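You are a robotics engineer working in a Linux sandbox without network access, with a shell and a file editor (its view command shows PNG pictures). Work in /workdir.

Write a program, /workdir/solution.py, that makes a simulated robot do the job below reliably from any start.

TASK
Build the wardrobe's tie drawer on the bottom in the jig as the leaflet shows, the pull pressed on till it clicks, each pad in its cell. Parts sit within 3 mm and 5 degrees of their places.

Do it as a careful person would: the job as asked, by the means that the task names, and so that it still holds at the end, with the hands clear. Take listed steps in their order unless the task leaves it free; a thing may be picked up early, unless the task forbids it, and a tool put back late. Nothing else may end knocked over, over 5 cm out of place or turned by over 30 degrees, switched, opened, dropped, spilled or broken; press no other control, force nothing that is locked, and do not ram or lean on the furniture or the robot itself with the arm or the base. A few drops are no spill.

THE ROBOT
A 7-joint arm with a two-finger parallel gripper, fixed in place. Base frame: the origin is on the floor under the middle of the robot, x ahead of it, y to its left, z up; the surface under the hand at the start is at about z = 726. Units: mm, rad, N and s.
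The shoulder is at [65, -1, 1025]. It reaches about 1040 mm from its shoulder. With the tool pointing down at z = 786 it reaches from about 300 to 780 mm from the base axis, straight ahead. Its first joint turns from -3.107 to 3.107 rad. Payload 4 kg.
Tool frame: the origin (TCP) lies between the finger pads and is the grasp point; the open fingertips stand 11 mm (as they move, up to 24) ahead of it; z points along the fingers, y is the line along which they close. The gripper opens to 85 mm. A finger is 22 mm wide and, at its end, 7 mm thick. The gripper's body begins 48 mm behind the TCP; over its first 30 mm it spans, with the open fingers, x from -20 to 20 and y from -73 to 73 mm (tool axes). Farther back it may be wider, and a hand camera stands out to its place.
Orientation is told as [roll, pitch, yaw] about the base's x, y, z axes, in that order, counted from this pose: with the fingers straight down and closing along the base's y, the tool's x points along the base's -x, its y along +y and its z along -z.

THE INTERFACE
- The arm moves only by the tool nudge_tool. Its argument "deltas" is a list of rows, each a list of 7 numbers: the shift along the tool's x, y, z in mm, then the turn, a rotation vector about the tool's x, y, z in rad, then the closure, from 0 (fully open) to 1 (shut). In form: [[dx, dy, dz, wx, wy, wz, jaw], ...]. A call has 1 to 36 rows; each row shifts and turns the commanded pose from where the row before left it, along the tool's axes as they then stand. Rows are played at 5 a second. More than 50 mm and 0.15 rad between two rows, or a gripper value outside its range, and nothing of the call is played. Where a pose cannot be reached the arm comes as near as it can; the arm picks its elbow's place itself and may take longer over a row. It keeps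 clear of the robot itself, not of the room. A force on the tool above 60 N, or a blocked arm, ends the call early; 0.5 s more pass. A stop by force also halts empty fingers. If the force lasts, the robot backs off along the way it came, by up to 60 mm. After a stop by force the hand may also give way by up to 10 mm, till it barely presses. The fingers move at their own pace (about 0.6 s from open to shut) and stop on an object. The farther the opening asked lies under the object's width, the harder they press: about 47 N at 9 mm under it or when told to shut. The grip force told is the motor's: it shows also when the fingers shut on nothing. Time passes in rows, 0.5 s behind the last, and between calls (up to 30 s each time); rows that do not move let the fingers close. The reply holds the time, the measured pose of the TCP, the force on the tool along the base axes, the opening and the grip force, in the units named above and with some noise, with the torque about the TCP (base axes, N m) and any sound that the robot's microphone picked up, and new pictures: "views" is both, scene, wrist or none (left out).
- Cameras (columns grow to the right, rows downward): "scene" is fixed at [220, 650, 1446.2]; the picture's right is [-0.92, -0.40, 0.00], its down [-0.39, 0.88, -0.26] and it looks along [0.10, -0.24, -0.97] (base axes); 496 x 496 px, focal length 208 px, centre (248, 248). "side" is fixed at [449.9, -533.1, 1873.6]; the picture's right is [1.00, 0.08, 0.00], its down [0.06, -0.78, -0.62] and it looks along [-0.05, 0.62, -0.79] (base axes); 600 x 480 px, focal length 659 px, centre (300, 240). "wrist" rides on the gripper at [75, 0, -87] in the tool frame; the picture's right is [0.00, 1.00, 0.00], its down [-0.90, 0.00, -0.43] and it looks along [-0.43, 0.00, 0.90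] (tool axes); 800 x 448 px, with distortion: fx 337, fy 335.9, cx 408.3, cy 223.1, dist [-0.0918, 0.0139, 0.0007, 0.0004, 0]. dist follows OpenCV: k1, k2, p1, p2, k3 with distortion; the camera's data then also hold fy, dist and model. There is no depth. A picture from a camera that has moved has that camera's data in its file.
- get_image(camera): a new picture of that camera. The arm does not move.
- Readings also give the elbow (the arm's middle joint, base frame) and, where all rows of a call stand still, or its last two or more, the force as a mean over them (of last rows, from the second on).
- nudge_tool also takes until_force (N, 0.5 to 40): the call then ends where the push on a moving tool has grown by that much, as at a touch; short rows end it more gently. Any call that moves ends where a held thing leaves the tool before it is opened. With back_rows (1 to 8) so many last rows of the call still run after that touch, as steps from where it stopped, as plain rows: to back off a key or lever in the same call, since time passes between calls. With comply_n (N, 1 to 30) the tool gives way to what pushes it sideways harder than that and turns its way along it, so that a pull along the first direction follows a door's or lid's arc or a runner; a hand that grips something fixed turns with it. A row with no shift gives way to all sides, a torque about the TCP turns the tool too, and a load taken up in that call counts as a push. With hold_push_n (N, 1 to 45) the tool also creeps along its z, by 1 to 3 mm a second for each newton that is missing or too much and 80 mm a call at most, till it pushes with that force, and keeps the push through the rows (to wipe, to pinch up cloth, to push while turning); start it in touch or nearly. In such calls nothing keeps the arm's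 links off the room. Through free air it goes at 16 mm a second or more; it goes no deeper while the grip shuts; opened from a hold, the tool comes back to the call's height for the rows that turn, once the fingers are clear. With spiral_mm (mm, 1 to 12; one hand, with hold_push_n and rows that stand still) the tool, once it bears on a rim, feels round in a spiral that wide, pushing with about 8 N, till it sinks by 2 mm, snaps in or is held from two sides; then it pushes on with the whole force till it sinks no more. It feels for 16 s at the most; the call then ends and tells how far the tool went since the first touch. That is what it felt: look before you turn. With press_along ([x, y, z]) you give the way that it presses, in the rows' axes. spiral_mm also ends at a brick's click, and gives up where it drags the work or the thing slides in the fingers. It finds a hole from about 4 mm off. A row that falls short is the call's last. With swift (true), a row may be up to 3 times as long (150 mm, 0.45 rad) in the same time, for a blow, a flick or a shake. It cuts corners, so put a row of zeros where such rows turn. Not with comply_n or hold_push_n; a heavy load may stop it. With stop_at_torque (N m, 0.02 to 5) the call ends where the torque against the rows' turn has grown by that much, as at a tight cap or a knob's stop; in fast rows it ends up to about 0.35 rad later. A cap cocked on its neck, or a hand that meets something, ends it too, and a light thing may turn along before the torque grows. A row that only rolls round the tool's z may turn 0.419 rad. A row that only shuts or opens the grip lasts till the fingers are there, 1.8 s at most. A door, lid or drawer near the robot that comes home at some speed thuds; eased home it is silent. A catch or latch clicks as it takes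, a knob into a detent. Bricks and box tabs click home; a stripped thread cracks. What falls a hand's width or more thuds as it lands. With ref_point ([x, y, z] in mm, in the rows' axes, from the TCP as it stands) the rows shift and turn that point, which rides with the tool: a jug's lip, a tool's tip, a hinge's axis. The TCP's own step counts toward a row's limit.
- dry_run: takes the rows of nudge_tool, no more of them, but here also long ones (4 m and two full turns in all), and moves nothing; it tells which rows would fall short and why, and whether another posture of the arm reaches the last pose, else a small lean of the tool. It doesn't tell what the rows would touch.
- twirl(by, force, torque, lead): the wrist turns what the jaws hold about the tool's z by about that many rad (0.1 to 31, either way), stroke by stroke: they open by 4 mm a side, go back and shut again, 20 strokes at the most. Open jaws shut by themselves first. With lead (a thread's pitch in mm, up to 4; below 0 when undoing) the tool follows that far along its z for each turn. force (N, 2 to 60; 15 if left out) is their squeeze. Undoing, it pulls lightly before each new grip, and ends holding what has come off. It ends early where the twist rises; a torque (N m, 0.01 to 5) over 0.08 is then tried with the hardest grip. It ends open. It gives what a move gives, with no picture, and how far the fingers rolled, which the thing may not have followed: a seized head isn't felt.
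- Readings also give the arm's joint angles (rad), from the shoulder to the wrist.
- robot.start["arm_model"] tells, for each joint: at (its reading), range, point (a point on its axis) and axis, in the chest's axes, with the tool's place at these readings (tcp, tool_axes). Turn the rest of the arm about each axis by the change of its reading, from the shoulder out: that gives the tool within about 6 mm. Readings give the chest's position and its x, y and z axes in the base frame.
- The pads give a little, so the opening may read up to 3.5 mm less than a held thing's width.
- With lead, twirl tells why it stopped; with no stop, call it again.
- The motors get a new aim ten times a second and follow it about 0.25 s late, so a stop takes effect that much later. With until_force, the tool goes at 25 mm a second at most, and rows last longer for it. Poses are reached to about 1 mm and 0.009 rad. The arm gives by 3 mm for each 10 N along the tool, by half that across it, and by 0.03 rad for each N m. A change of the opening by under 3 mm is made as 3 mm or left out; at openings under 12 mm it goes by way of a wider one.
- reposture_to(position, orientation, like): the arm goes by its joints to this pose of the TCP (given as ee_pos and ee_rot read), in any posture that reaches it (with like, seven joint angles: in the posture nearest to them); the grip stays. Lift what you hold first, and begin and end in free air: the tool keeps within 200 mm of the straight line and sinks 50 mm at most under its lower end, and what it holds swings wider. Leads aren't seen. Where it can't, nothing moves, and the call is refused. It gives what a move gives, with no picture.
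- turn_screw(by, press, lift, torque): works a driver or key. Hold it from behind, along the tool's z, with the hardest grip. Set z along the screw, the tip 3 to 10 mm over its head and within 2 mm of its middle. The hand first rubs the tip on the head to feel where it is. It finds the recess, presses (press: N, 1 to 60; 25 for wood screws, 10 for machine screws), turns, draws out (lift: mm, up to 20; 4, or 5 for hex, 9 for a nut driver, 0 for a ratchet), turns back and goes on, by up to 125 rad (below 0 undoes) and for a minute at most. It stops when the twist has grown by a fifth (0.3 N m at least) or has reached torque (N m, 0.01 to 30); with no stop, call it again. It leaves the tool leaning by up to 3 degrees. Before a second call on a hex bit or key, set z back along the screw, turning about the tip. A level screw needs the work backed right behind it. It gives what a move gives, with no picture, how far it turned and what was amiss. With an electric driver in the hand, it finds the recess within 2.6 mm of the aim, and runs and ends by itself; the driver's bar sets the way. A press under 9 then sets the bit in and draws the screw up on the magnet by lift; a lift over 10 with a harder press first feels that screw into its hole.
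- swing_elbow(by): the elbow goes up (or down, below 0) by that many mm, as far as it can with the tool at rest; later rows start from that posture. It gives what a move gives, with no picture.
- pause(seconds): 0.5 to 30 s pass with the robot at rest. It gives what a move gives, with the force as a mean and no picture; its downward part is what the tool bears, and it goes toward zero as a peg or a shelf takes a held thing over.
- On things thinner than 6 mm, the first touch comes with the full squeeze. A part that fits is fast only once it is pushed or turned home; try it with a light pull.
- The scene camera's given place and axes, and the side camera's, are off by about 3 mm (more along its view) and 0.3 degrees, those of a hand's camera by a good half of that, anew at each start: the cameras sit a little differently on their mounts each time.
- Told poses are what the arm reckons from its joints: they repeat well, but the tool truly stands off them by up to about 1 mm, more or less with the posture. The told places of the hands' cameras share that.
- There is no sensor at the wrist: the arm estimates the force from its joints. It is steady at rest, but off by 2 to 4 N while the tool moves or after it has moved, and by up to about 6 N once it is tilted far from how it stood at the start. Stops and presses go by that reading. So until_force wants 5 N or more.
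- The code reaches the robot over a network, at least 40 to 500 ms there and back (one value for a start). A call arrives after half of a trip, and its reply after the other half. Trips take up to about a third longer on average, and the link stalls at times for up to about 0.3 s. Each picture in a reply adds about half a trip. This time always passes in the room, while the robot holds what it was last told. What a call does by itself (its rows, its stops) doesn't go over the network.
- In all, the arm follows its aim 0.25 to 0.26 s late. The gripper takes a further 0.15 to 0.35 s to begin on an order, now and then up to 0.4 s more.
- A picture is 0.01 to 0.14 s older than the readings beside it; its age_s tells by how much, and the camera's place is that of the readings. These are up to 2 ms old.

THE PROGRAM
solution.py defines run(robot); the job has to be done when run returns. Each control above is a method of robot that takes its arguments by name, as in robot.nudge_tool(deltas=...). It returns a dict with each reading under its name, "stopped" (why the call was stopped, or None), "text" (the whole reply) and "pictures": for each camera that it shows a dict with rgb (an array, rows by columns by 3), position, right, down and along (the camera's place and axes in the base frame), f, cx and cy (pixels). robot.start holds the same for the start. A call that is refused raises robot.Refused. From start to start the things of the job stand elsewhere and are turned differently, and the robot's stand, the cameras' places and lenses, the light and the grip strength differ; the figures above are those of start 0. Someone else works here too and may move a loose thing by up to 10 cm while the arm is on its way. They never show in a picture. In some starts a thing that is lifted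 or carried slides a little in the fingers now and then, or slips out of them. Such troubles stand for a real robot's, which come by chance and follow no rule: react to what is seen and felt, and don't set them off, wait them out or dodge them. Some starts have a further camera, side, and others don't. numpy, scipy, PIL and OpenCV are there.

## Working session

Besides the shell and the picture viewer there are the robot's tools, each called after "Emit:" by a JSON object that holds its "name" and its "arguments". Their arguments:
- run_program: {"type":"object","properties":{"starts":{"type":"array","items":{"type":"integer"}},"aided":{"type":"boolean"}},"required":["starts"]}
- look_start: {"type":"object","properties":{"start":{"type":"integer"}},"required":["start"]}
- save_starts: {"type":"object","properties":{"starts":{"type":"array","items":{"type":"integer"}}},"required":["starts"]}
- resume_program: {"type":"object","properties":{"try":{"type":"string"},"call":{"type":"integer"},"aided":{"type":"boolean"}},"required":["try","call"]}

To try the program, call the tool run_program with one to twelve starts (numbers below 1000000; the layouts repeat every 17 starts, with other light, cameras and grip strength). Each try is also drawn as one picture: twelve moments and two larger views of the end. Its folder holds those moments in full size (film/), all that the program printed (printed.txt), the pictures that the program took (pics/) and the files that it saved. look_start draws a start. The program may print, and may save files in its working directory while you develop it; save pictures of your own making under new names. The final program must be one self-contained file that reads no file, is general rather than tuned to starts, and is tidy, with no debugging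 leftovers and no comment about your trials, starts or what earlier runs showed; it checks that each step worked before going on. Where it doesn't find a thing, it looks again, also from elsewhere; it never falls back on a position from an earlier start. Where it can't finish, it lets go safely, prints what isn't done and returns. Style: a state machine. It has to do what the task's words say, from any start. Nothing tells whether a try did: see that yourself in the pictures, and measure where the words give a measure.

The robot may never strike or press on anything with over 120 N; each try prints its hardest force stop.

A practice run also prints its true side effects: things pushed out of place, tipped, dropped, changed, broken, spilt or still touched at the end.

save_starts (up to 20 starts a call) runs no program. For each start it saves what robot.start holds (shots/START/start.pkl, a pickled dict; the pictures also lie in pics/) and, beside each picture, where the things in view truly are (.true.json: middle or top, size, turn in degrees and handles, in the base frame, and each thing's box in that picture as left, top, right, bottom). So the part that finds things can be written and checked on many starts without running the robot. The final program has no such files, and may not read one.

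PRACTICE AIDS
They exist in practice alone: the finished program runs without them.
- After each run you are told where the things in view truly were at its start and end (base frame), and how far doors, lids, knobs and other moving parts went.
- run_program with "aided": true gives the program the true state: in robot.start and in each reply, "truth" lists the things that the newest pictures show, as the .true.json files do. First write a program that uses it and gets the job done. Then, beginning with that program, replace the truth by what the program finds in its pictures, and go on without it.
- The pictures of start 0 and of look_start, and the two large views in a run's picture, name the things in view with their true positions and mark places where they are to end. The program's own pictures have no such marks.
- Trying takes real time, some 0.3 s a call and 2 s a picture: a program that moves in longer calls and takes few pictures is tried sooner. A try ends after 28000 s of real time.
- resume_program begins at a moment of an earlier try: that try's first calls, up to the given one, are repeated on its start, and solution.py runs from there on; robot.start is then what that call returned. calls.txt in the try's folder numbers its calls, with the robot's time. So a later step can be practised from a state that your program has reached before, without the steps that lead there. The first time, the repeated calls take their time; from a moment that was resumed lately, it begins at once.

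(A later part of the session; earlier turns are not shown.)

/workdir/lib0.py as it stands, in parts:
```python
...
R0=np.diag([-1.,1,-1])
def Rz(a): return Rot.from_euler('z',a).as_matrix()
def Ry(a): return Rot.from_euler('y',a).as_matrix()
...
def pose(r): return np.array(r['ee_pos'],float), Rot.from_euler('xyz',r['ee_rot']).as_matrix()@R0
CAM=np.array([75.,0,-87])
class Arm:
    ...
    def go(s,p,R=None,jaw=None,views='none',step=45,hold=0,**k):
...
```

```bash
cd /workdir; ls runs/003_start1 runs/003_start1/pics; head -c 5000 runs/003_start1/printed.txt; head -5 runs/003_start1/calls.txt; cat > mont.py <<'E'
import sys,cv2,numpy as np
# mont.py out ncols rot scale files...
out,n,rot,sc=sys.argv[1],int(sys.argv[2]),int(sys.argv[3]),float(sys.argv[4])
L=[]
for f in sys.argv[5:]:
    im=cv2.imread(f)
    if rot: im=im[::-1,::-1].copy()
    im=cv2.resize(im,None,fx=sc,fy=sc,interpolation=cv2.INTER_CUBIC if sc>1 else cv2.INTER_AREA)
    cv2.putText(im,f.split('/')[-1][:-4],(5,15),0,0.5,(0,255,255),1)
    L.append(im)
H=max(i.shape[0] for i in L);W=max(i.shape[1] for i in L)
L=[cv2.copyMakeBorder(i,0,H-i.shape[0],0,W-i.shape[1],0) for i in L]
L+=[np.zeros_like(L[0])]*((-len(L))%n)
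cv2.imwrite(out,np.vstack([np.hstack(L[i:i+n]) for i in range(0,len(L),n)]))
E
```

```text
runs/003_start1:
calls.txt
film
film.png
pics
printed.txt
solution.py

runs/003_start1/pics:
000_scene.json
000_scene.png
000_side.json
000_side.png
000_wrist.json
000_wrist.png
001_wrist.json
001_wrist.png
002_wrist.json
002_wrist.png
003_wrist.json
003_wrist.png
005_wrist.json
005_wrist.png
006_wrist.json
006_wrist.png
007_wrist.json
007_wrist.png
008_wrist.json
008_wrist.png
010_wrist.json
010_wrist.png
011_wrist.json
011_wrist.png
012_wrist.json
012_wrist.png
013_wrist.json
013_wrist.png
015_wrist.json
015_wrist.png
016_wrist.json
016_wrist.png
017_wrist.json
017_wrist.png
019_wrist.json
019_wrist.png
020_wrist.json
020_wrist.png
021_wrist.json
021_wrist.png
023_wrist.json
023_wrist.png
024_wrist.json
024_wrist.png
025_wrist.json
025_wrist.png
027_wrist.json
027_wrist.png
028_wrist.json
028_wrist.png
029_wrist.json
029_wrist.png
030_wrist.json
030_wrist.png
031_wrist.json
031_wrist.png
033_wrist.json
033_wrist.png
034_wrist.json
034_wrist.png
035_wrist.json
035_wrist.png
037_wrist.json
037_wrist.png
go [348.1 -45.  952. ] err [-0.6   0.3  -0.29] [0. 0. 0.] F [-1.0, 0.4, -0.2] op 85.1 None t 1.6
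[1.915, -0.929, 1.21, 2.133, 0.85, 1.491, 2.143]
clock: 1.6
ee_pos: [347.5, -44.7, 951.7]
ee_rot: [0.0, 0.0, 0.0]
wrist_force: [-1.0, 0.4, -0.2]
torque: [-0.12, -0.23, -0.15]
opening: 85.1
grasp_force: 0.1
joint angles: [1.915, -0.929, 1.21, 2.133, 0.85, 1.491, 2.143]
elbow: [181.0, -310.9, 1282.0]
joints allow a turn about the tool's z of: [6.283, -1.222]
chest position: [0.1, 0.0, 1024.9]
chest axes: [[1.0, 0.0, 0.0], [0.0, 1.0, 0.0], [0.0, 0.0, 1.0]]
go [581. -45. 967.] err [-0.39 -0.2  -0.22] [-0.0026 -0.0003 -0.0034] F [-0.8, -2.2, -0.3] op 85.1 None t 3.8
[2.108, -1.005, 1.415, 1.932, 1.403, 1.225, 2.128]
go [644.2  85.  835.6] err [-0.28 -0.1  -0.29] [-0.0044 -0.0013 -0.0044] F [-2.0, -1.0, 0.4] op 85.1 None t 5.8
[2.569, -1.189, 1.754, 1.862, 1.747, 1.168, 1.759]
go [644.2 -45.  835.6] err [-0.68 -0.7  -0.29] [-0.     -0.0013 -0.003 ] F [-0.1, -0.1, -0.1] op 85.1 None t 7.5
[2.26, -1.213, 1.719, 1.887, 1.717, 1.07, 2.03]
go [ 644.2 -175.   835.6] err [-0.28 -0.3  -0.09] [-0.     -0.0013 -0.001 ] F [-1.8, 1.0, -1.4] op 85.1 None t 9.2
[2.019, -1.267, 1.691, 1.775, 1.618, 1.009, 2.41]
go [ 696.3 -175.   915.1] err [-0.39 -0.1   0.41] [-0.     -0.0013 -0.001 ] F [-0.8, -0.2, 0.6] op 85.1 None t 10.8
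[2.122, -1.187, 1.611, 1.515, 1.433, 1.126, 2.595]
go [696.3 -45.  915.1] err [-0.09  0.1   0.41] [-0.     -0.0013 -0.001 ] F [-2.6, 0.0, 0.3] op 85.1 None t 12.5
[2.33, -1.114, 1.665, 1.623, 1.487, 1.124, 2.271]
go [696.3  85.  915.1] err [-0.09 -0.    0.11] [-0.     -0.0013 -0.001 ] F [-1.5, 0.0, -1.1] op 85.1 None t 14.2
[2.604, -1.084, 1.714, 1.604, 1.527, 1.183, 2.026]
go [748.4  85.  994.6] err [-0.5  -0.3   0.21] [-0.     -0.0003 -0.002 ] F [-1.2, 0.0, 0.2] op 85.1 None t 15.8
[2.693, -1.045, 1.667, 1.272, 1.405, 1.307, 2.288]
go [748.4 -45.  994.6] err [ 0.   -0.2  -0.49] [-0.     -0.0013 -0.002 ] F [-1.7, 0.0, 0.0] op 85.1 None t 17.5
[2.443, -1.077, 1.606, 1.293, 1.372, 1.271, 2.499]
go [ 748.4 -175.   994.6] err [-0.4  -0.7  -0.49] [-0.     -0.0013 -0.002 ] F [-0.9, -0.1, -1.5] op 85.1 None t 19.2
[2.269, -1.134, 1.562, 1.18, 1.333, 1.279, 2.784]
go [348.1 -45.  952. ] err [-0.3  -0.4   0.21] [ 0.002 -0.002 -0.004] F [0.0, 0.2, 0.5] op 85.1 None t 22.1
[1.876, -0.866, 1.251, 2.135, 0.819, 1.424, 2.208]
go [425.  -45.  853.9] err [ 0.03  0.   -0.13] [-0.0039  0.0002  0.001 ] F [-0.8, 1.0, 0.4] op 85.1 None t 23.8
[2.26, -1.108, 1.703, 1.827, 0.949, 1.517, 2.304]
go [417.7 235.  922.3] err [0.3  0.5  0.03] [-0.0039 -0.0018 -0.001 ] F [0.0, 1.3, -0.2] op 85.1 None t 26.2
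[2.927, -1.004, 1.73, 1.56, 0.75, 1.527, 1.901]
go [415.  173.1 909.1] err [0.7  0.2  0.26] [-0.0035  0.001  -0.0016] F [0.3, 0.1, -0.4] op 85.1 None t 29.7
[2.716, -1.443, 1.058, 1.976, 1.239, 1.808, 3.06]
go [415.  124.8 847.2] err [-0.6  16.92 20.82] [-0.0581 -0.0017 -0.0074] F [-1.9, 1.0, -0.9] op 85.1 None t 31.1
[2.705, -1.78, 0.798, 2.098, 1.377, 2.049, 3.058]
go [415.  246.  853.7] err [-0.3  16.75 13.84] [-0.0593  0.0002 -0.0058] F [-0.4, 0.0, -0.1] op 85.1 None t 32.6
[2.995, -1.365, 1.33, 1.836, 1.311, 1.716, 2.971]
go [365.3 260.  944.9] err [ 0.3  21.4  13.33] [-0.055  -0.0019 -0.0021] F [-1.1, -0.3, 0.6] op 85.1 None t 36.5
[3.061, -0.859, 1.611, 1.731, 0.869, 1.492, 1.555]
go [415.  327.3 895.6] err [-49.5  -46.    62.39] [0.161  0.2463 1.5515] F [-1.0, -0.4, 0.6] op 85.1 None t 37.5
[3.061, -0.859, 1.611, 1.731, 0.869, 1.492, 1.555]
go [415.  359.5 850.2] err [-55.7  -78.43 101.62] [0.2741 0.3539 1.5259] F [-0.4, -0.4, 1.1] op 85.1 None t 38.6
[3.063, -0.824, 1.635, 1.782, 0.873, 1.436, 1.522]
go [415.  179.1 862.3] err [25.7  98.28 61.71] [0.1423 0.2127 1.5455] F [-1.8, 0.9, 0.3] op 85.1 None t 40.0
[3.06, -1.1, 1.607, 1.482, 0.967, 1.648, 1.728]
go [415.    9.  953.9] err [ 35.8 267.7 -27.9] [0.0711 0.1427 1.5531] F [-1.6, 0.9, 1.0] op 85.1 None t 41.0
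[3.061, -1.112, 1.597, 1.45, 0.986, 1.67, 1.747]
go [ 415.  -236.3  865.2] err [ 77.   510.46  39.76] [0.3047 0.3591 1.525 ] F [-1.6, -0.3, 0.8] op 85.1 None t 42.2
[3.06, -1.185, 1.571, 1.414, 1.124, 1.682, 1.78]
go [ 428.6 -300.   853.3] err [ 66.9  572.9   48.34] [-0.0101 -0.1507  0.1183] F [0.4, 0.9, 0.2] op 85.1 None t 43.4
[3.06, -1.147, 1.663, 1.375, 1.04, 1.63, 1.981]
go [ 415.  -367.3  885.6] err [ 72.3  581.7   43.29] [-0.0524 -0.0924 -0.0995] F [-1.5, 0.7, 0.8] op 85.1 None t 47.0
[2.904, -1.567, 0.883, 1.808, 1.518, 2.033, 3.061]
go [348.1 -45.  952. ] err [126.4  376.4   -6.89] [ 0.036  -0.2011  0.8988] F [-2.1, -0.2, -0.7] op 85.1 None t 49.0
[3.06, -1.051, 1.531, 1.616, 1.208, 1.464, 2.489]
go [577.3 -45.  809.6] err [-100.    377.9   135.43] [ 0.0367 -0.202   0.9008] F [-2.3, -0.3, -0.9] op 85.1 None t 50.2
[3.06, -0.969, 1.644, 1.607, 1.121, 1.361, 2.545]
go [552.4 -45.  783.5] err [-86.29 361.7  131.25] [ 0.0353 -0.2052  0.8953] F [-0.1, 0.9, -0.2] op 85.1 None t 52.1
[2.752, -0.974, 1.634, 2.253, 1.892, 0.845, 1.869]
go [567.7 -58.7 807.1] err [-86.2  31 1.6 s nudge_tool
2 3.8 s nudge_tool
3 5.8 s nudge_tool
4 7.5 s nudge_tool
5 9.2 s nudge_tool
```

```bash
cd /workdir; P=runs/003_start1/pics; python3 mont.py tmp/a.png 2 1 1.2 $P/012_wrist.png $P/013_wrist.png $P/011_wrist.png $P/010_wrist.png;  python3 mont.py tmp/b.png 2 1 1.2 $P/008_wrist.png $P/007_wrist.png $P/003_wrist.png $P/005_wrist.png $P/006_wrist.png $P/002_wrist.png
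```

```text
(no output)
```

View /workdir/tmp/a.png

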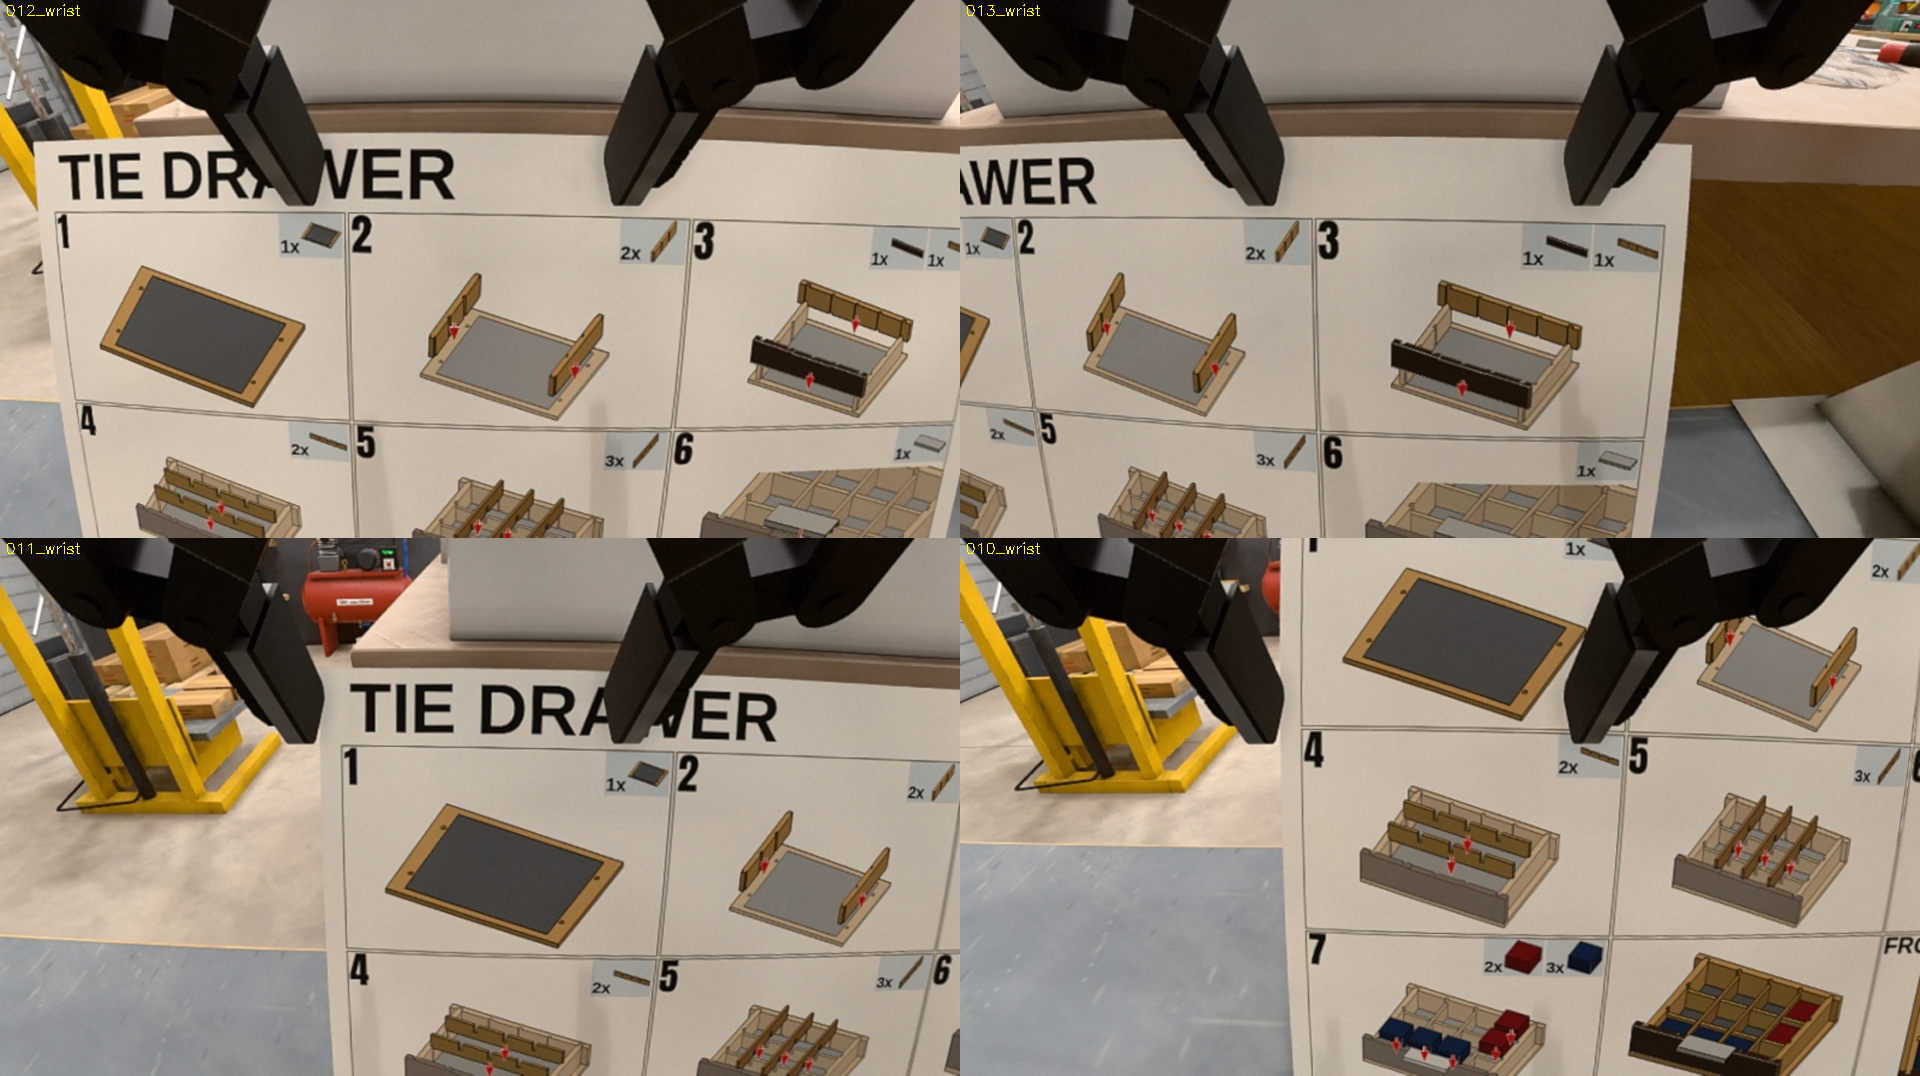

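View /workdir/tmp/b.png

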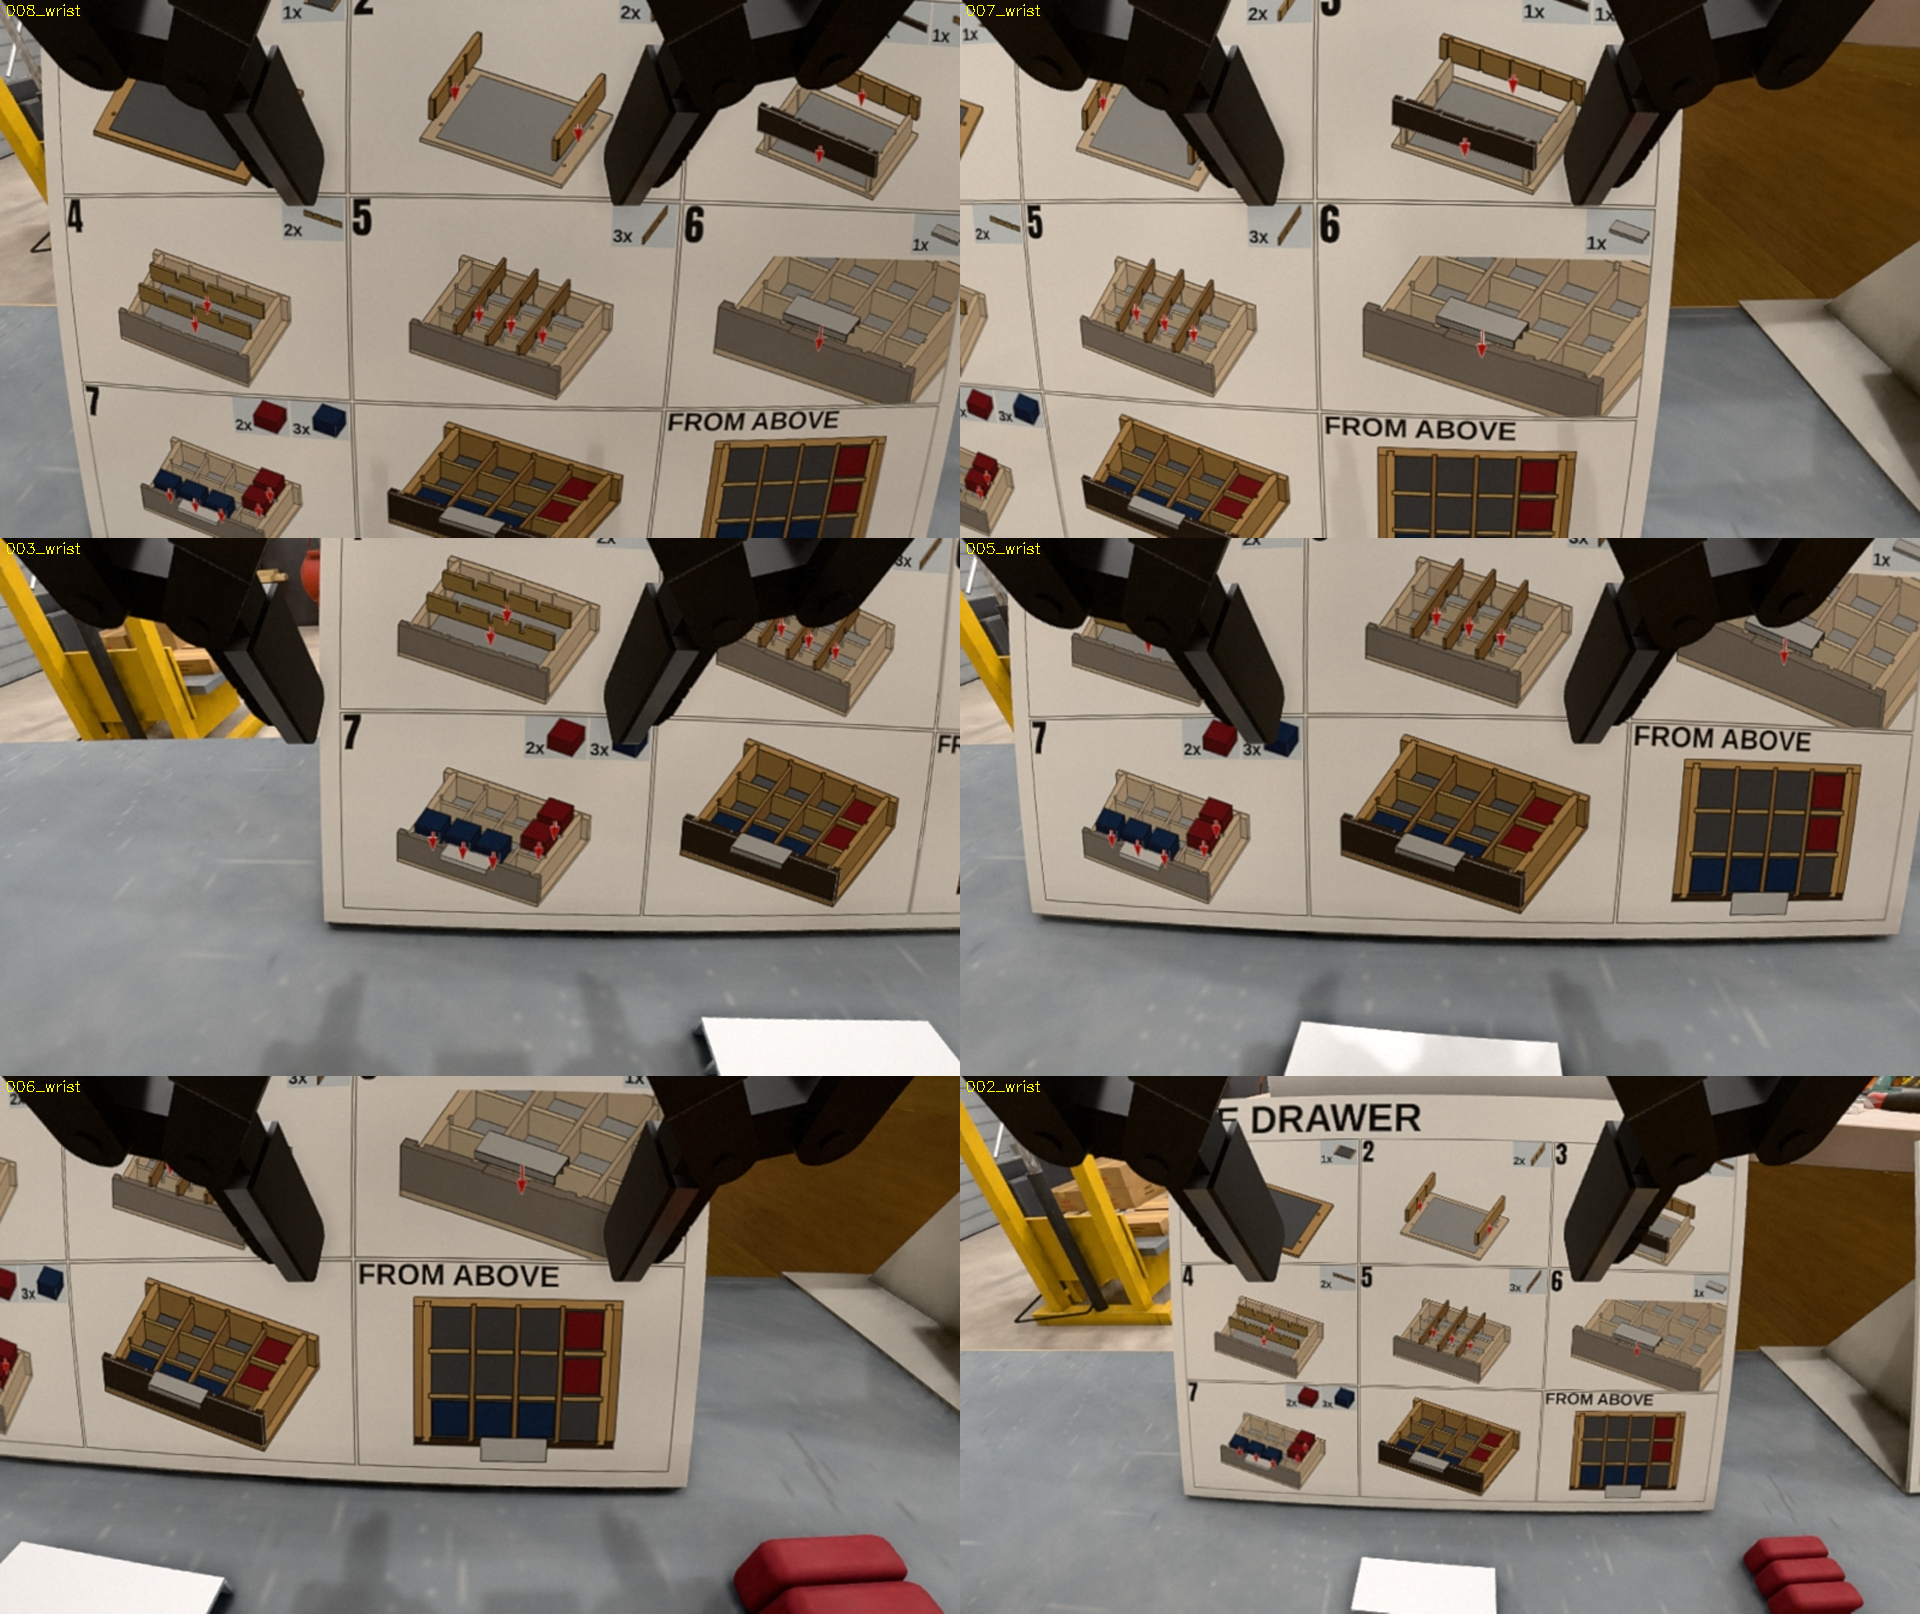

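```bash
cd /workdir; P=runs/003_start1/pics; python3 mont.py tmp/a.png 2 1 1.2 $P/015_wrist.png $P/016_wrist.png $P/017_wrist.png $P/019_wrist.png $P/020_wrist.png $P/021_wrist.png;  python3 - <<'E'
import cv2,numpy as np
P='runs/003_start1/pics/'
def c(f,x0,y0,x1,y1,s):
    im=cv2.imread(P+f)[::-1,::-1]
    return cv2.resize(im[y0:y1,x0:x1],None,fx=s,fy=s,interpolation=cv2.INTER_LANCZOS4)
a=c('006_wrist.png',330,170,530,330,4.5)
b=c('007_wrist.png',330,190,530,350,4.5)
d=c('013_wrist.png',330,210,530,370,4.5)
e=c('012_wrist.png',330,200,530,360,4.5)
cv2.imwrite('tmp/b.png',np.vstack([np.hstack([a,b]),np.hstack([d,e])]))
E
```

```text
(no output)
```

View /workdir/tmp/a.png

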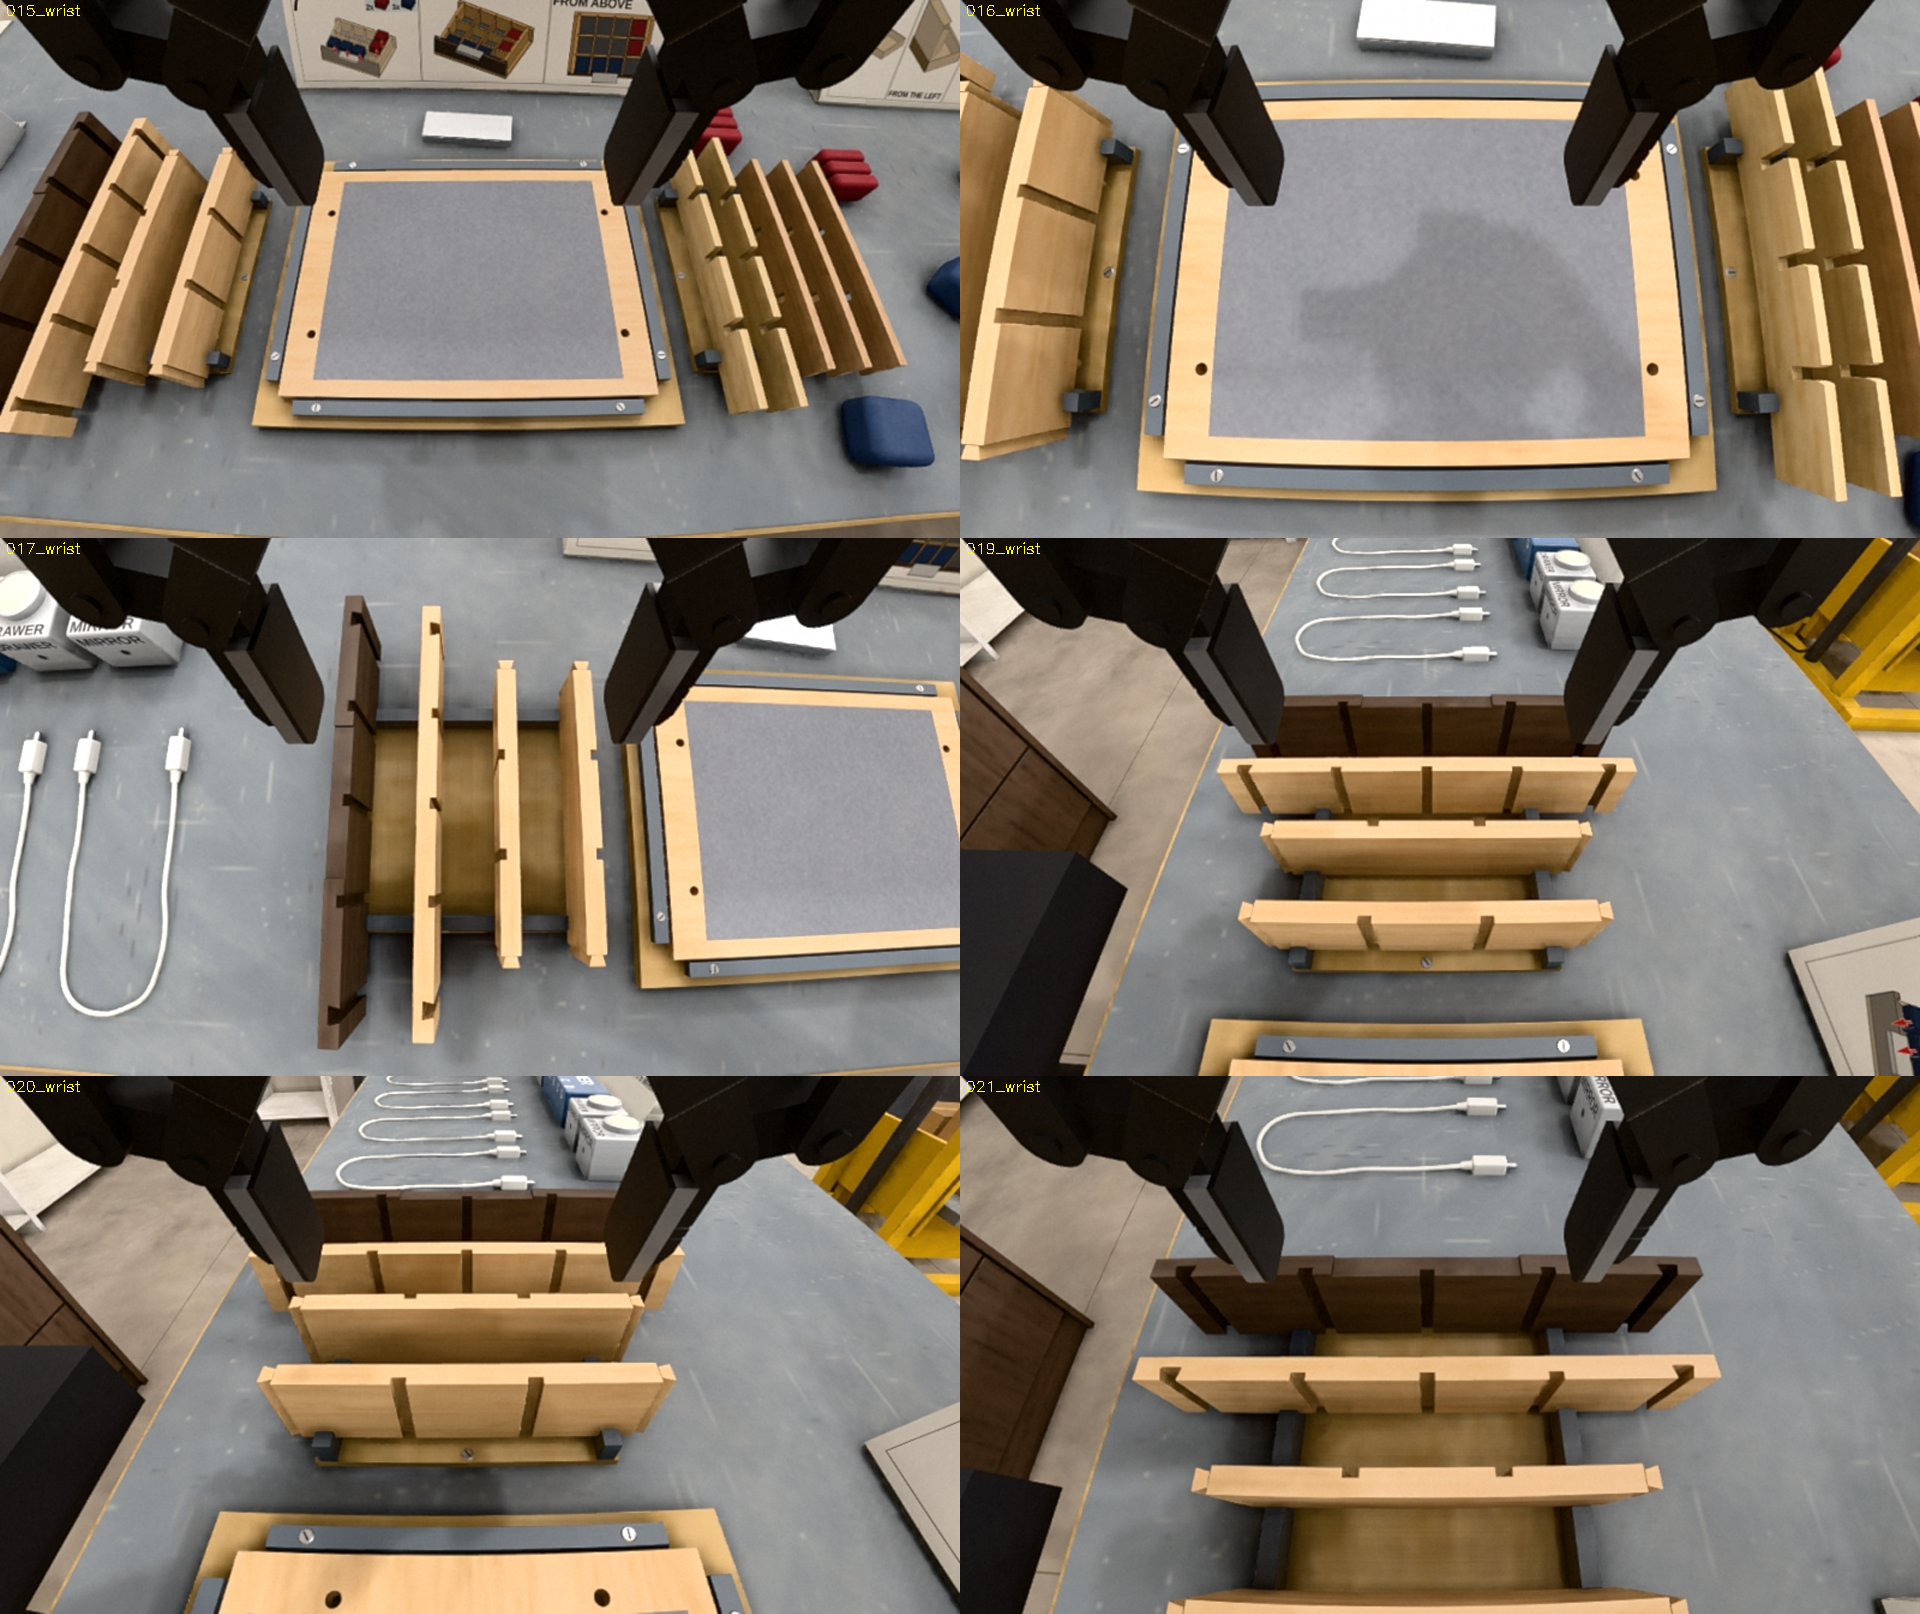

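View /workdir/tmp/b.png

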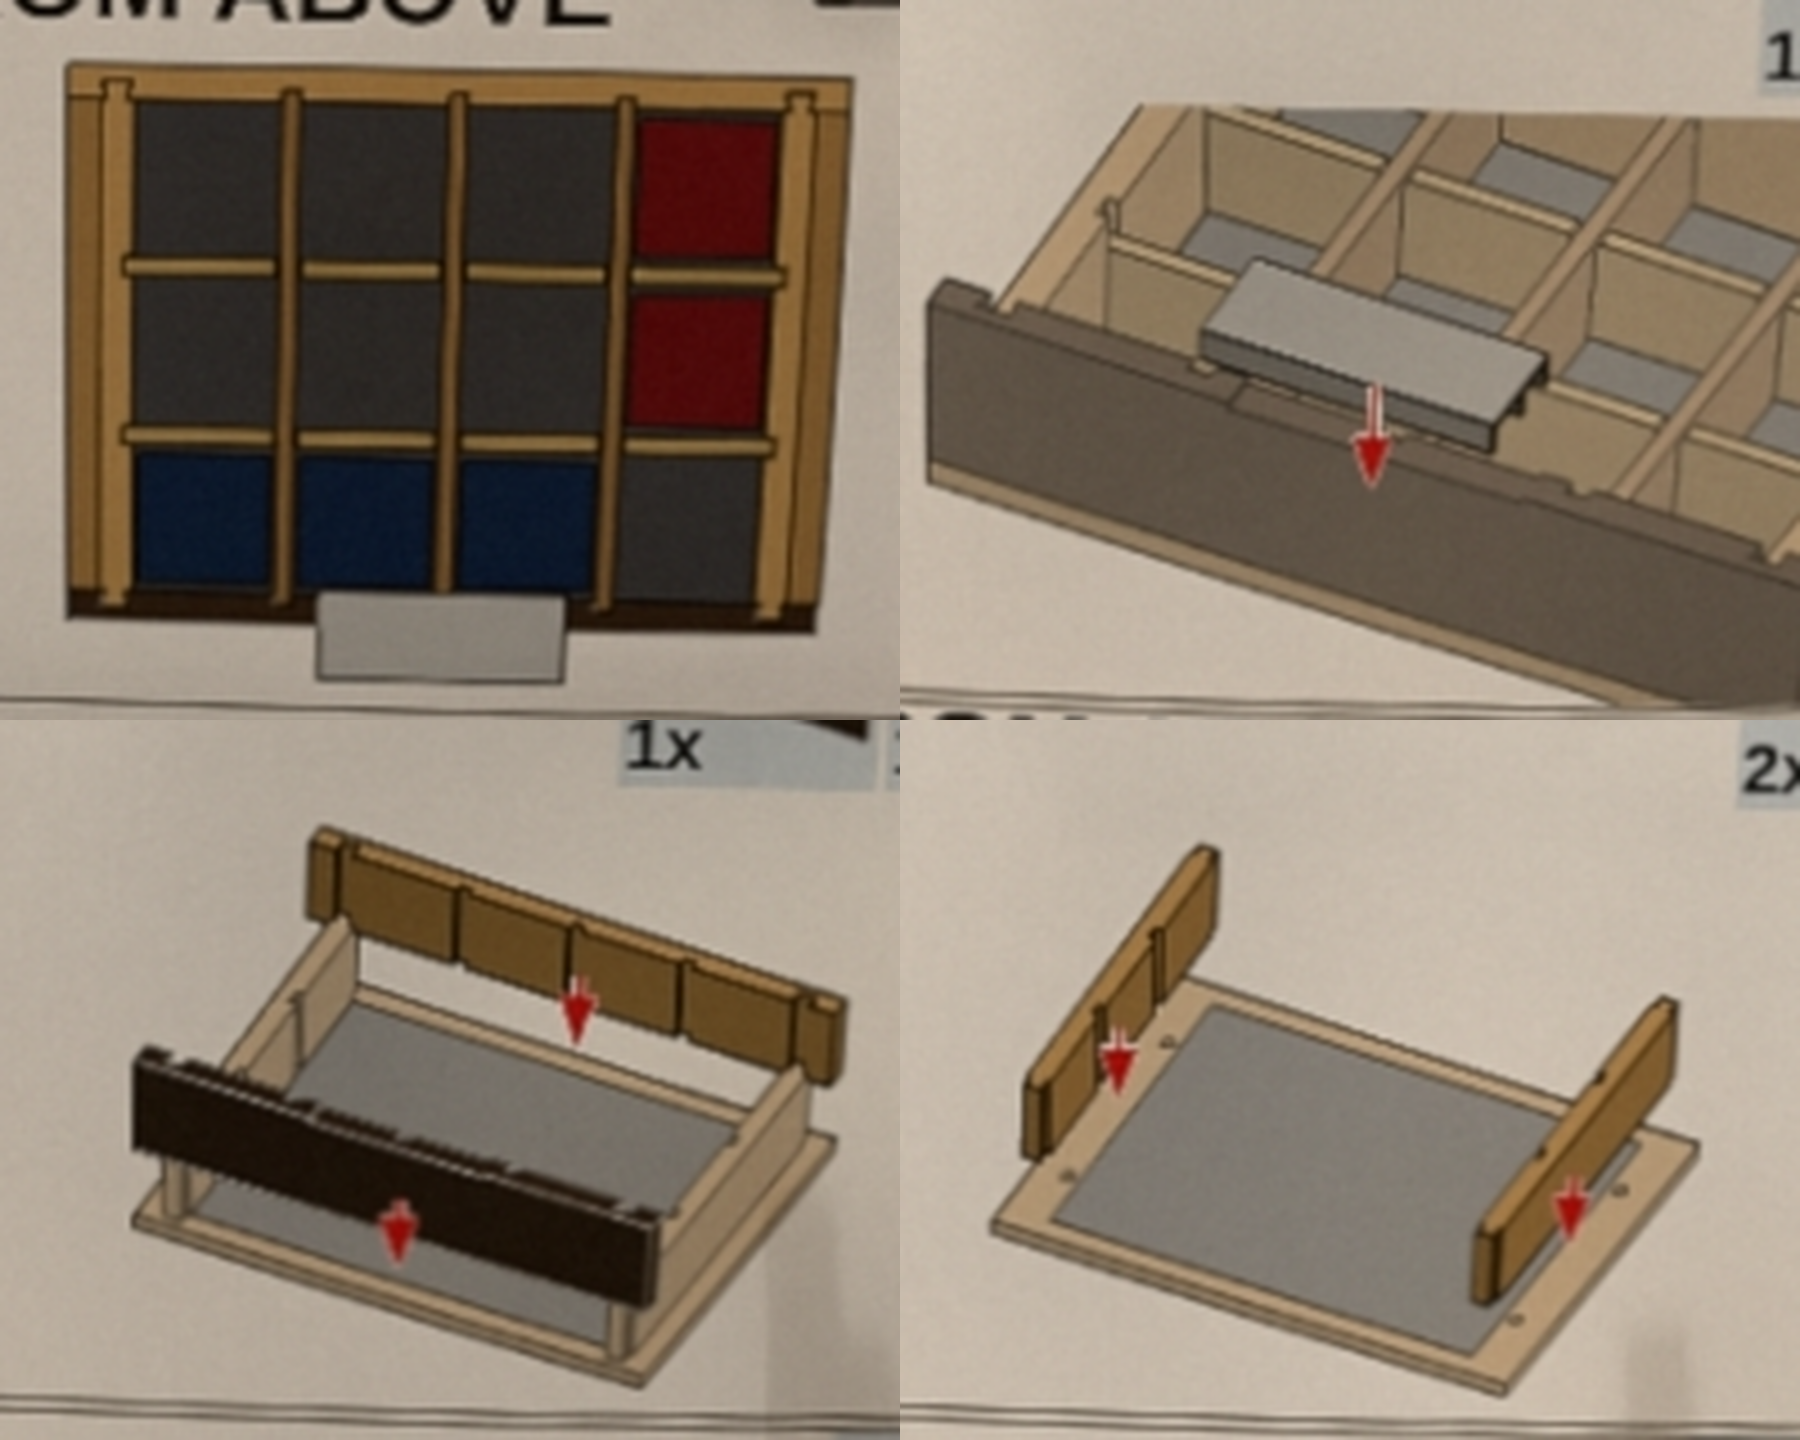

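```bash
cd /workdir; cat >> lib0.py <<'E'

class Kin:
    def __init__(s,start):
        m=start['arm_model']
        s.C=np.array(start['chest axes'],float).T; s.c=np.array(start['chest position'],float)
        s.q0=np.array(m['at']); s.lim=np.array(m['range']); s.pt=np.array(m['point']); s.ax=np.array(m['axis'])
        s.ax/=np.linalg.norm(s.ax,axis=1)[:,None]
        s.tcp=np.array(m['tcp']); s.TR=np.array(m['tool_axes']).T
    def fk(s,q):
        R=np.eye(3);t=np.zeros(3);P=[];A=[]
        for i in range(7):
            P.append(R@s.pt[i]+t);A.append(R@s.ax[i])
            Ri=Rot.from_rotvec(s.ax[i]*(q[i]-s.q0[i])).as_matrix()
            t=R@(s.pt[i]-Ri@s.pt[i])+t; R=R@Ri
        p=R@s.tcp+t
        Jv=np.array([np.cross(a,p-o) for a,o in zip(A,P)]).T
        return s.C@p+s.c,s.C@R@s.TR,np.vstack([s.C@Jv/300,s.C@np.array(A).T])
    def ik(s,p,R):
        az=np.arctan2(p[1],p[0]-60)
        yaw=np.arctan2(-R[1,0],-R[0,0])
        q=np.array([az,0.6,0,1.5,0,1.0,(yaw-az)%(2*np.pi)-np.pi])
        free=[0,1,3,4,5,6]
        for it in range(40):
            pp,RR,J=s.fk(q)
            e=np.r_[(p-pp)/300,Rot.from_matrix(R@RR.T).as_rotvec()]
            if np.abs(e).max()<1e-4: break
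            Jf=J[:,free]
            q[free]+=np.clip(np.linalg.solve(Jf.T@Jf+1e-4*np.eye(6),Jf.T@e),-.4,.4)
        q[6]=(q[6]+np.pi)%(2*np.pi)-np.pi
        return q,np.abs(e).max()
def rpy(R): return [float(v) for v in Rot.from_matrix(R@R0.T).as_euler('xyz')]
def repost(A,K,p,R):
    q,e=K.ik(p,R)
    A.last=A.r.reposture_to(position=[float(v) for v in p],orientation=rpy(R),like=[float(v) for v in q])
    A.p,A.R=np.array(p,float),R
    pm,Rm=pose(A.last)
    print('repost',np.round(q,2),A.last['joint angles'],'err',np.round(pm-p,2),np.round(Rot.from_matrix(Rm@R.T).as_rotvec(),4),A.last['clock'])
E
cat > ex2.py <<'E'
def run(robot):
    A=Arm(robot);K=Kin(robot.start)
    T=robot.start['truth']
    b=[t for t in T if t['name']=='drawer bottom'][0]
    J=Rz(np.radians(b['yaw'])); c=np.array([*b['centre'][:2],0.])
    def look(target,dist,az,tilt,tag=''):
        R=J@Rz(np.radians(az))@Ry(-np.radians(tilt))@R0
        along=R@np.array([-0.43,0,0.903])
        cp=c+J@np.array(target,float)-along*dist
        r=A.go(cp-R@CAM,R,views='wrist',hold=2)
        print(tag,target,r['joint angles'])
    A.go(A.p+[0,0,40])
    repost(A,K,c+[0,0,1080],J@Rz(-np.pi/2)@R0)
    print(A.last['text'])
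    A.go(A.p,views='wrist')
    look((0,0,741),300,-90,-25)
    look((0,0,741),230,-90,0)
    look((-121,30,741),160,-90,0)
    look((-121,30,800),160,-90,0)
    look((-230,60,783),150,-90,-10)
    look((-230,-60,783),150,-90,-10)
    look((-330,100,795),150,-90,-10)
    look((-330,0,795),150,-90,-10)
    look((-330,-100,795),150,-90,-10)
    look((-280,0,795),260,-90,-25)
    look((-230,90,760),200,-90,35)
    look((-230,90,800),250,-90,0)
    look((-205,0,760),200,-180,30)
    look((-330,0,790),170,-180,10)
    look((-355,0,790),220,-90,0)
    look((-355,0,770),190,-10,35)
    look((0,0,770),300,-90,0)
    look((255,0,771),220,-90,-25)
    look((255,70,771),150,-90,-10)
    look((255,-70,771),150,-90,-10)
    look((315,0,760),220,-150,10)
    look((315,0,760),190,-180,35)
    look((255,0,760),260,-90,0)
    look((195,0,760),190,0,30)
    look((0,0,741),330,-90,0)
    p=[t for t in T if t['name']=='edge pull'][0]
    q=J.T@(np.array(p['centre'])-c)
    look(q+[0,-20,0],170,-90,0)
    look(q+[0,0,40],220,-180,0)
    look(q+[45,0,0],190,-180,25)
    look(q+[0,0,40],260,-90,0)
    look(q+[-45,0,0],190,0,25)
    look((0,0,741),330,-90,0)
E
cat lib0.py ex2.py > solution.py
```

```text
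(no output)
```

Emit:
{"name": "run_program", "arguments": {"starts": [1], "aided": true}}

```text
start 1: the program ran to its end; ended at 91 s after 34 calls; force stops 0; side effects: none; picture: runs/004_start1/film.png
truly, at the start (base frame, mm): drawer side middle [415.0, 160.0, 755.0], turned -90.0 degrees; drawer side middle [415.0, 210.0, 755.0], turned 90.0 degrees; beech drawer back middle [415.0, 260.0, 759.0], turned -180.0 degrees; walnut drawer front middle [415.0, 310.0, 765.0], turned -180.0 degrees; long divider middle [415.0, -240.0, 753.0], turned 0.0 degrees; long divider middle [415.0, -270.0, 753.0], turned 0.0 degrees; short divider middle [415.0, -300.0, 753.0], turned 0.0 degrees; short divider middle [415.0, -330.0, 753.0], turned 0.0 degrees; short divider middle [415.0, -360.0, 753.0], turned 0.0 degrees; watch cushion middle [279.0, -360.0, 737.0], turned -9.0 degrees; watch cushion middle [293.0, -495.0, 737.0], turned -47.0 degrees; watch cushion middle [396.0, -504.0, 737.0], turned 36.0 degrees; ring pad middle [523.0, -426.0, 735.0], turned 90.0 degrees; ring pad middle [577.0, -296.0, 735.0], turned 88.0 degrees; edge pull middle [584.0, -45.0, 725.0], turned -95.0 degrees; drawer bottom middle [415.0, -45.0, 736.0], turned -90.0 degrees
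truly, at the end (base frame, mm): drawer side middle [415.0, 160.0, 755.0], turned -90.0 degrees; drawer side middle [415.0, 210.0, 755.0], turned 90.0 degrees; beech drawer back middle [415.0, 260.0, 759.0], turned -180.0 degrees; walnut drawer front middle [415.0, 310.0, 765.0], turned -180.0 degrees; long divider middle [415.0, -240.0, 753.0], turned 0.0 degrees; long divider middle [415.0, -270.0, 753.0], turned 0.0 degrees; short divider middle [415.0, -300.0, 753.0], turned 0.0 degrees; short divider middle [415.0, -330.0, 753.0], turned 0.0 degrees; short divider middle [415.0, -360.0, 753.0], turned 0.0 degrees; watch cushion middle [279.0, -360.0, 737.0], turned -9.0 degrees; watch cushion middle [293.0, -495.0, 737.0], turned -47.0 degrees; watch cushion middle [396.0, -504.0, 737.0], turned 36.0 degrees; ring pad middle [523.0, -426.0, 735.0], turned 90.0 degrees; ring pad middle [577.0, -296.0, 735.0], turned 88.0 degrees; edge pull middle [584.0, -45.0, 725.0], turned -95.0 degrees; drawer bottom middle [415.0, -45.0, 736.0], turned -90.0 degrees
2
 (255, 0, 771) [-0.939, 0.41, 0.082, 2.08, -0.819, 0.565, 1.696]
go [ 466.2 -300.   816.9] err [ 0.45  0.   -0.69] [-0.002  -0.0005  0.0012] F [-2.0, 2.0, -1.4] op 85.1 None t 55.0
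 (255, 70, 771) [-0.503, 0.665, 0.307, 1.778, -0.518, 0.651, 1.143]
go [ 326.2 -300.   816.9] err [0.25 0.4  0.11] [ 0.     -0.0015  0.0016] F [-0.9, -0.4, 0.3] op 85.1 None t 56.9
 (255, -70, 771) [-0.777, 0.515, 0.244, 2.1, -0.571, 0.508, 1.484]
go [ 434.3 -393.5  866.6] err [ 0.25 -0.59 -0.16] [ 0.0047  0.0027 -0.0004] F [-0.2, 0.6, -0.9] op 85.1 None t 59.7
 (315, 0, 760) [-0.51, 0.911, 0.698, 1.194, -0.543, 1.405, 0.143]
go [ 415.  -414.   825.4] err [-0.2  -0.   -0.13] [ 0.0001 -0.0016 -0.0009] F [-1.0, 0.0, -0.1] op 85.1 None t 61.9
 (315, 0, 760) [-0.859, 1.23, 0.604, 0.714, -0.778, 1.895, -0.325]
go [ 451.8 -300.   907.8] err [ 0.2   0.2  -0.18] [ 0.004   0.002  -0.0004] F [-0.8, -0.1, -1.4] op 85.1 None t 65.4
 (255, 0, 760) [-0.33, 0.599, 0.522, 1.564, -0.328, 1.072, 0.937]
go [ 415.  -191.9  829.9] err [0.2  0.31 0.41] [0.0016 0.     0.0018] F [-1.2, 1.3, 0.4] op 85.1 None t 69.2
 (195, 0, 760) [0.302, 0.604, 0.565, 2.155, 0.525, 0.419, 1.258]
go [481.9 -45.  952. ] err [ 1.1  -0.5   0.81] [ 0.002   0.002  -0.0056] F [-1.5, 1.2, 1.3] op 85.1 None t 72.7
 (0, 0, 741) [0.326, 0.405, 0.613, 1.731, -0.26, 1.089, 0.365]
go [562.1 -45.  791.5] err [ 0.6  -0.3   0.29] [ 0.002   0.001  -0.0036] F [-0.9, -0.4, 0.7] op 85.1 None t 74.7
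 [3.75255382e-14 1.49000000e+02 7.25000000e+02] [0.201, 0.796, 0.48, 1.639, -0.469, 0.826, 0.476]
go [584.  -64.6 876.7] err [0.9  0.5  0.34] [-0.002   0.001   0.0002] F [0.1, 0.9, -0.1] op 85.1 None t 78.2
 [3.75255382e-14 1.69000000e+02 7.65000000e+02] [0.387, 0.829, 0.948, 1.478, -0.695, 1.197, -0.908]
go [ 584.  -131.8  798.8] err [ 0.7  -0.39  0.29] [ 0.0057 -0.0027 -0.0001] F [-0.4, 0.0, 0.2] op 85.1 None t 80.2
 [ 45. 169. 725.] [-0.127, 1.021, 0.689, 1.316, -0.946, 1.407, -0.555]
go [620.8 -45.  912.8] err [ 0.5  -0.4   0.72] [ 0.007   0.002  -0.0006] F [-1.5, -0.4, -0.3] op 85.1 None t 83.8
 [3.75255382e-14 1.69000000e+02 7.65000000e+02] [0.215, 0.752, 0.581, 1.274, -0.414, 1.236, 0.377]
go [584.   41.8 798.8] err [ 0.8  -0.21  0.59] [ 0.0033  0.0018 -0.003 ] F [-1.7, 1.0, 0.2] op 85.1 None t 87.3
 [-45. 169. 725.] [0.534, 0.897, 0.394, 1.456, 0.138, 0.951, 1.222]
go [481.9 -45.  952. ] err [ 0.9  -0.7   0.91] [ 0.005  -0.     -0.0016] F [-1.9, 0.5, 0.0] op 85.1 None t 90.9
 (0, 0, 741) [0.38, 0.419, 0.698, 1.735, -0.304, 1.1, 0.412]
```

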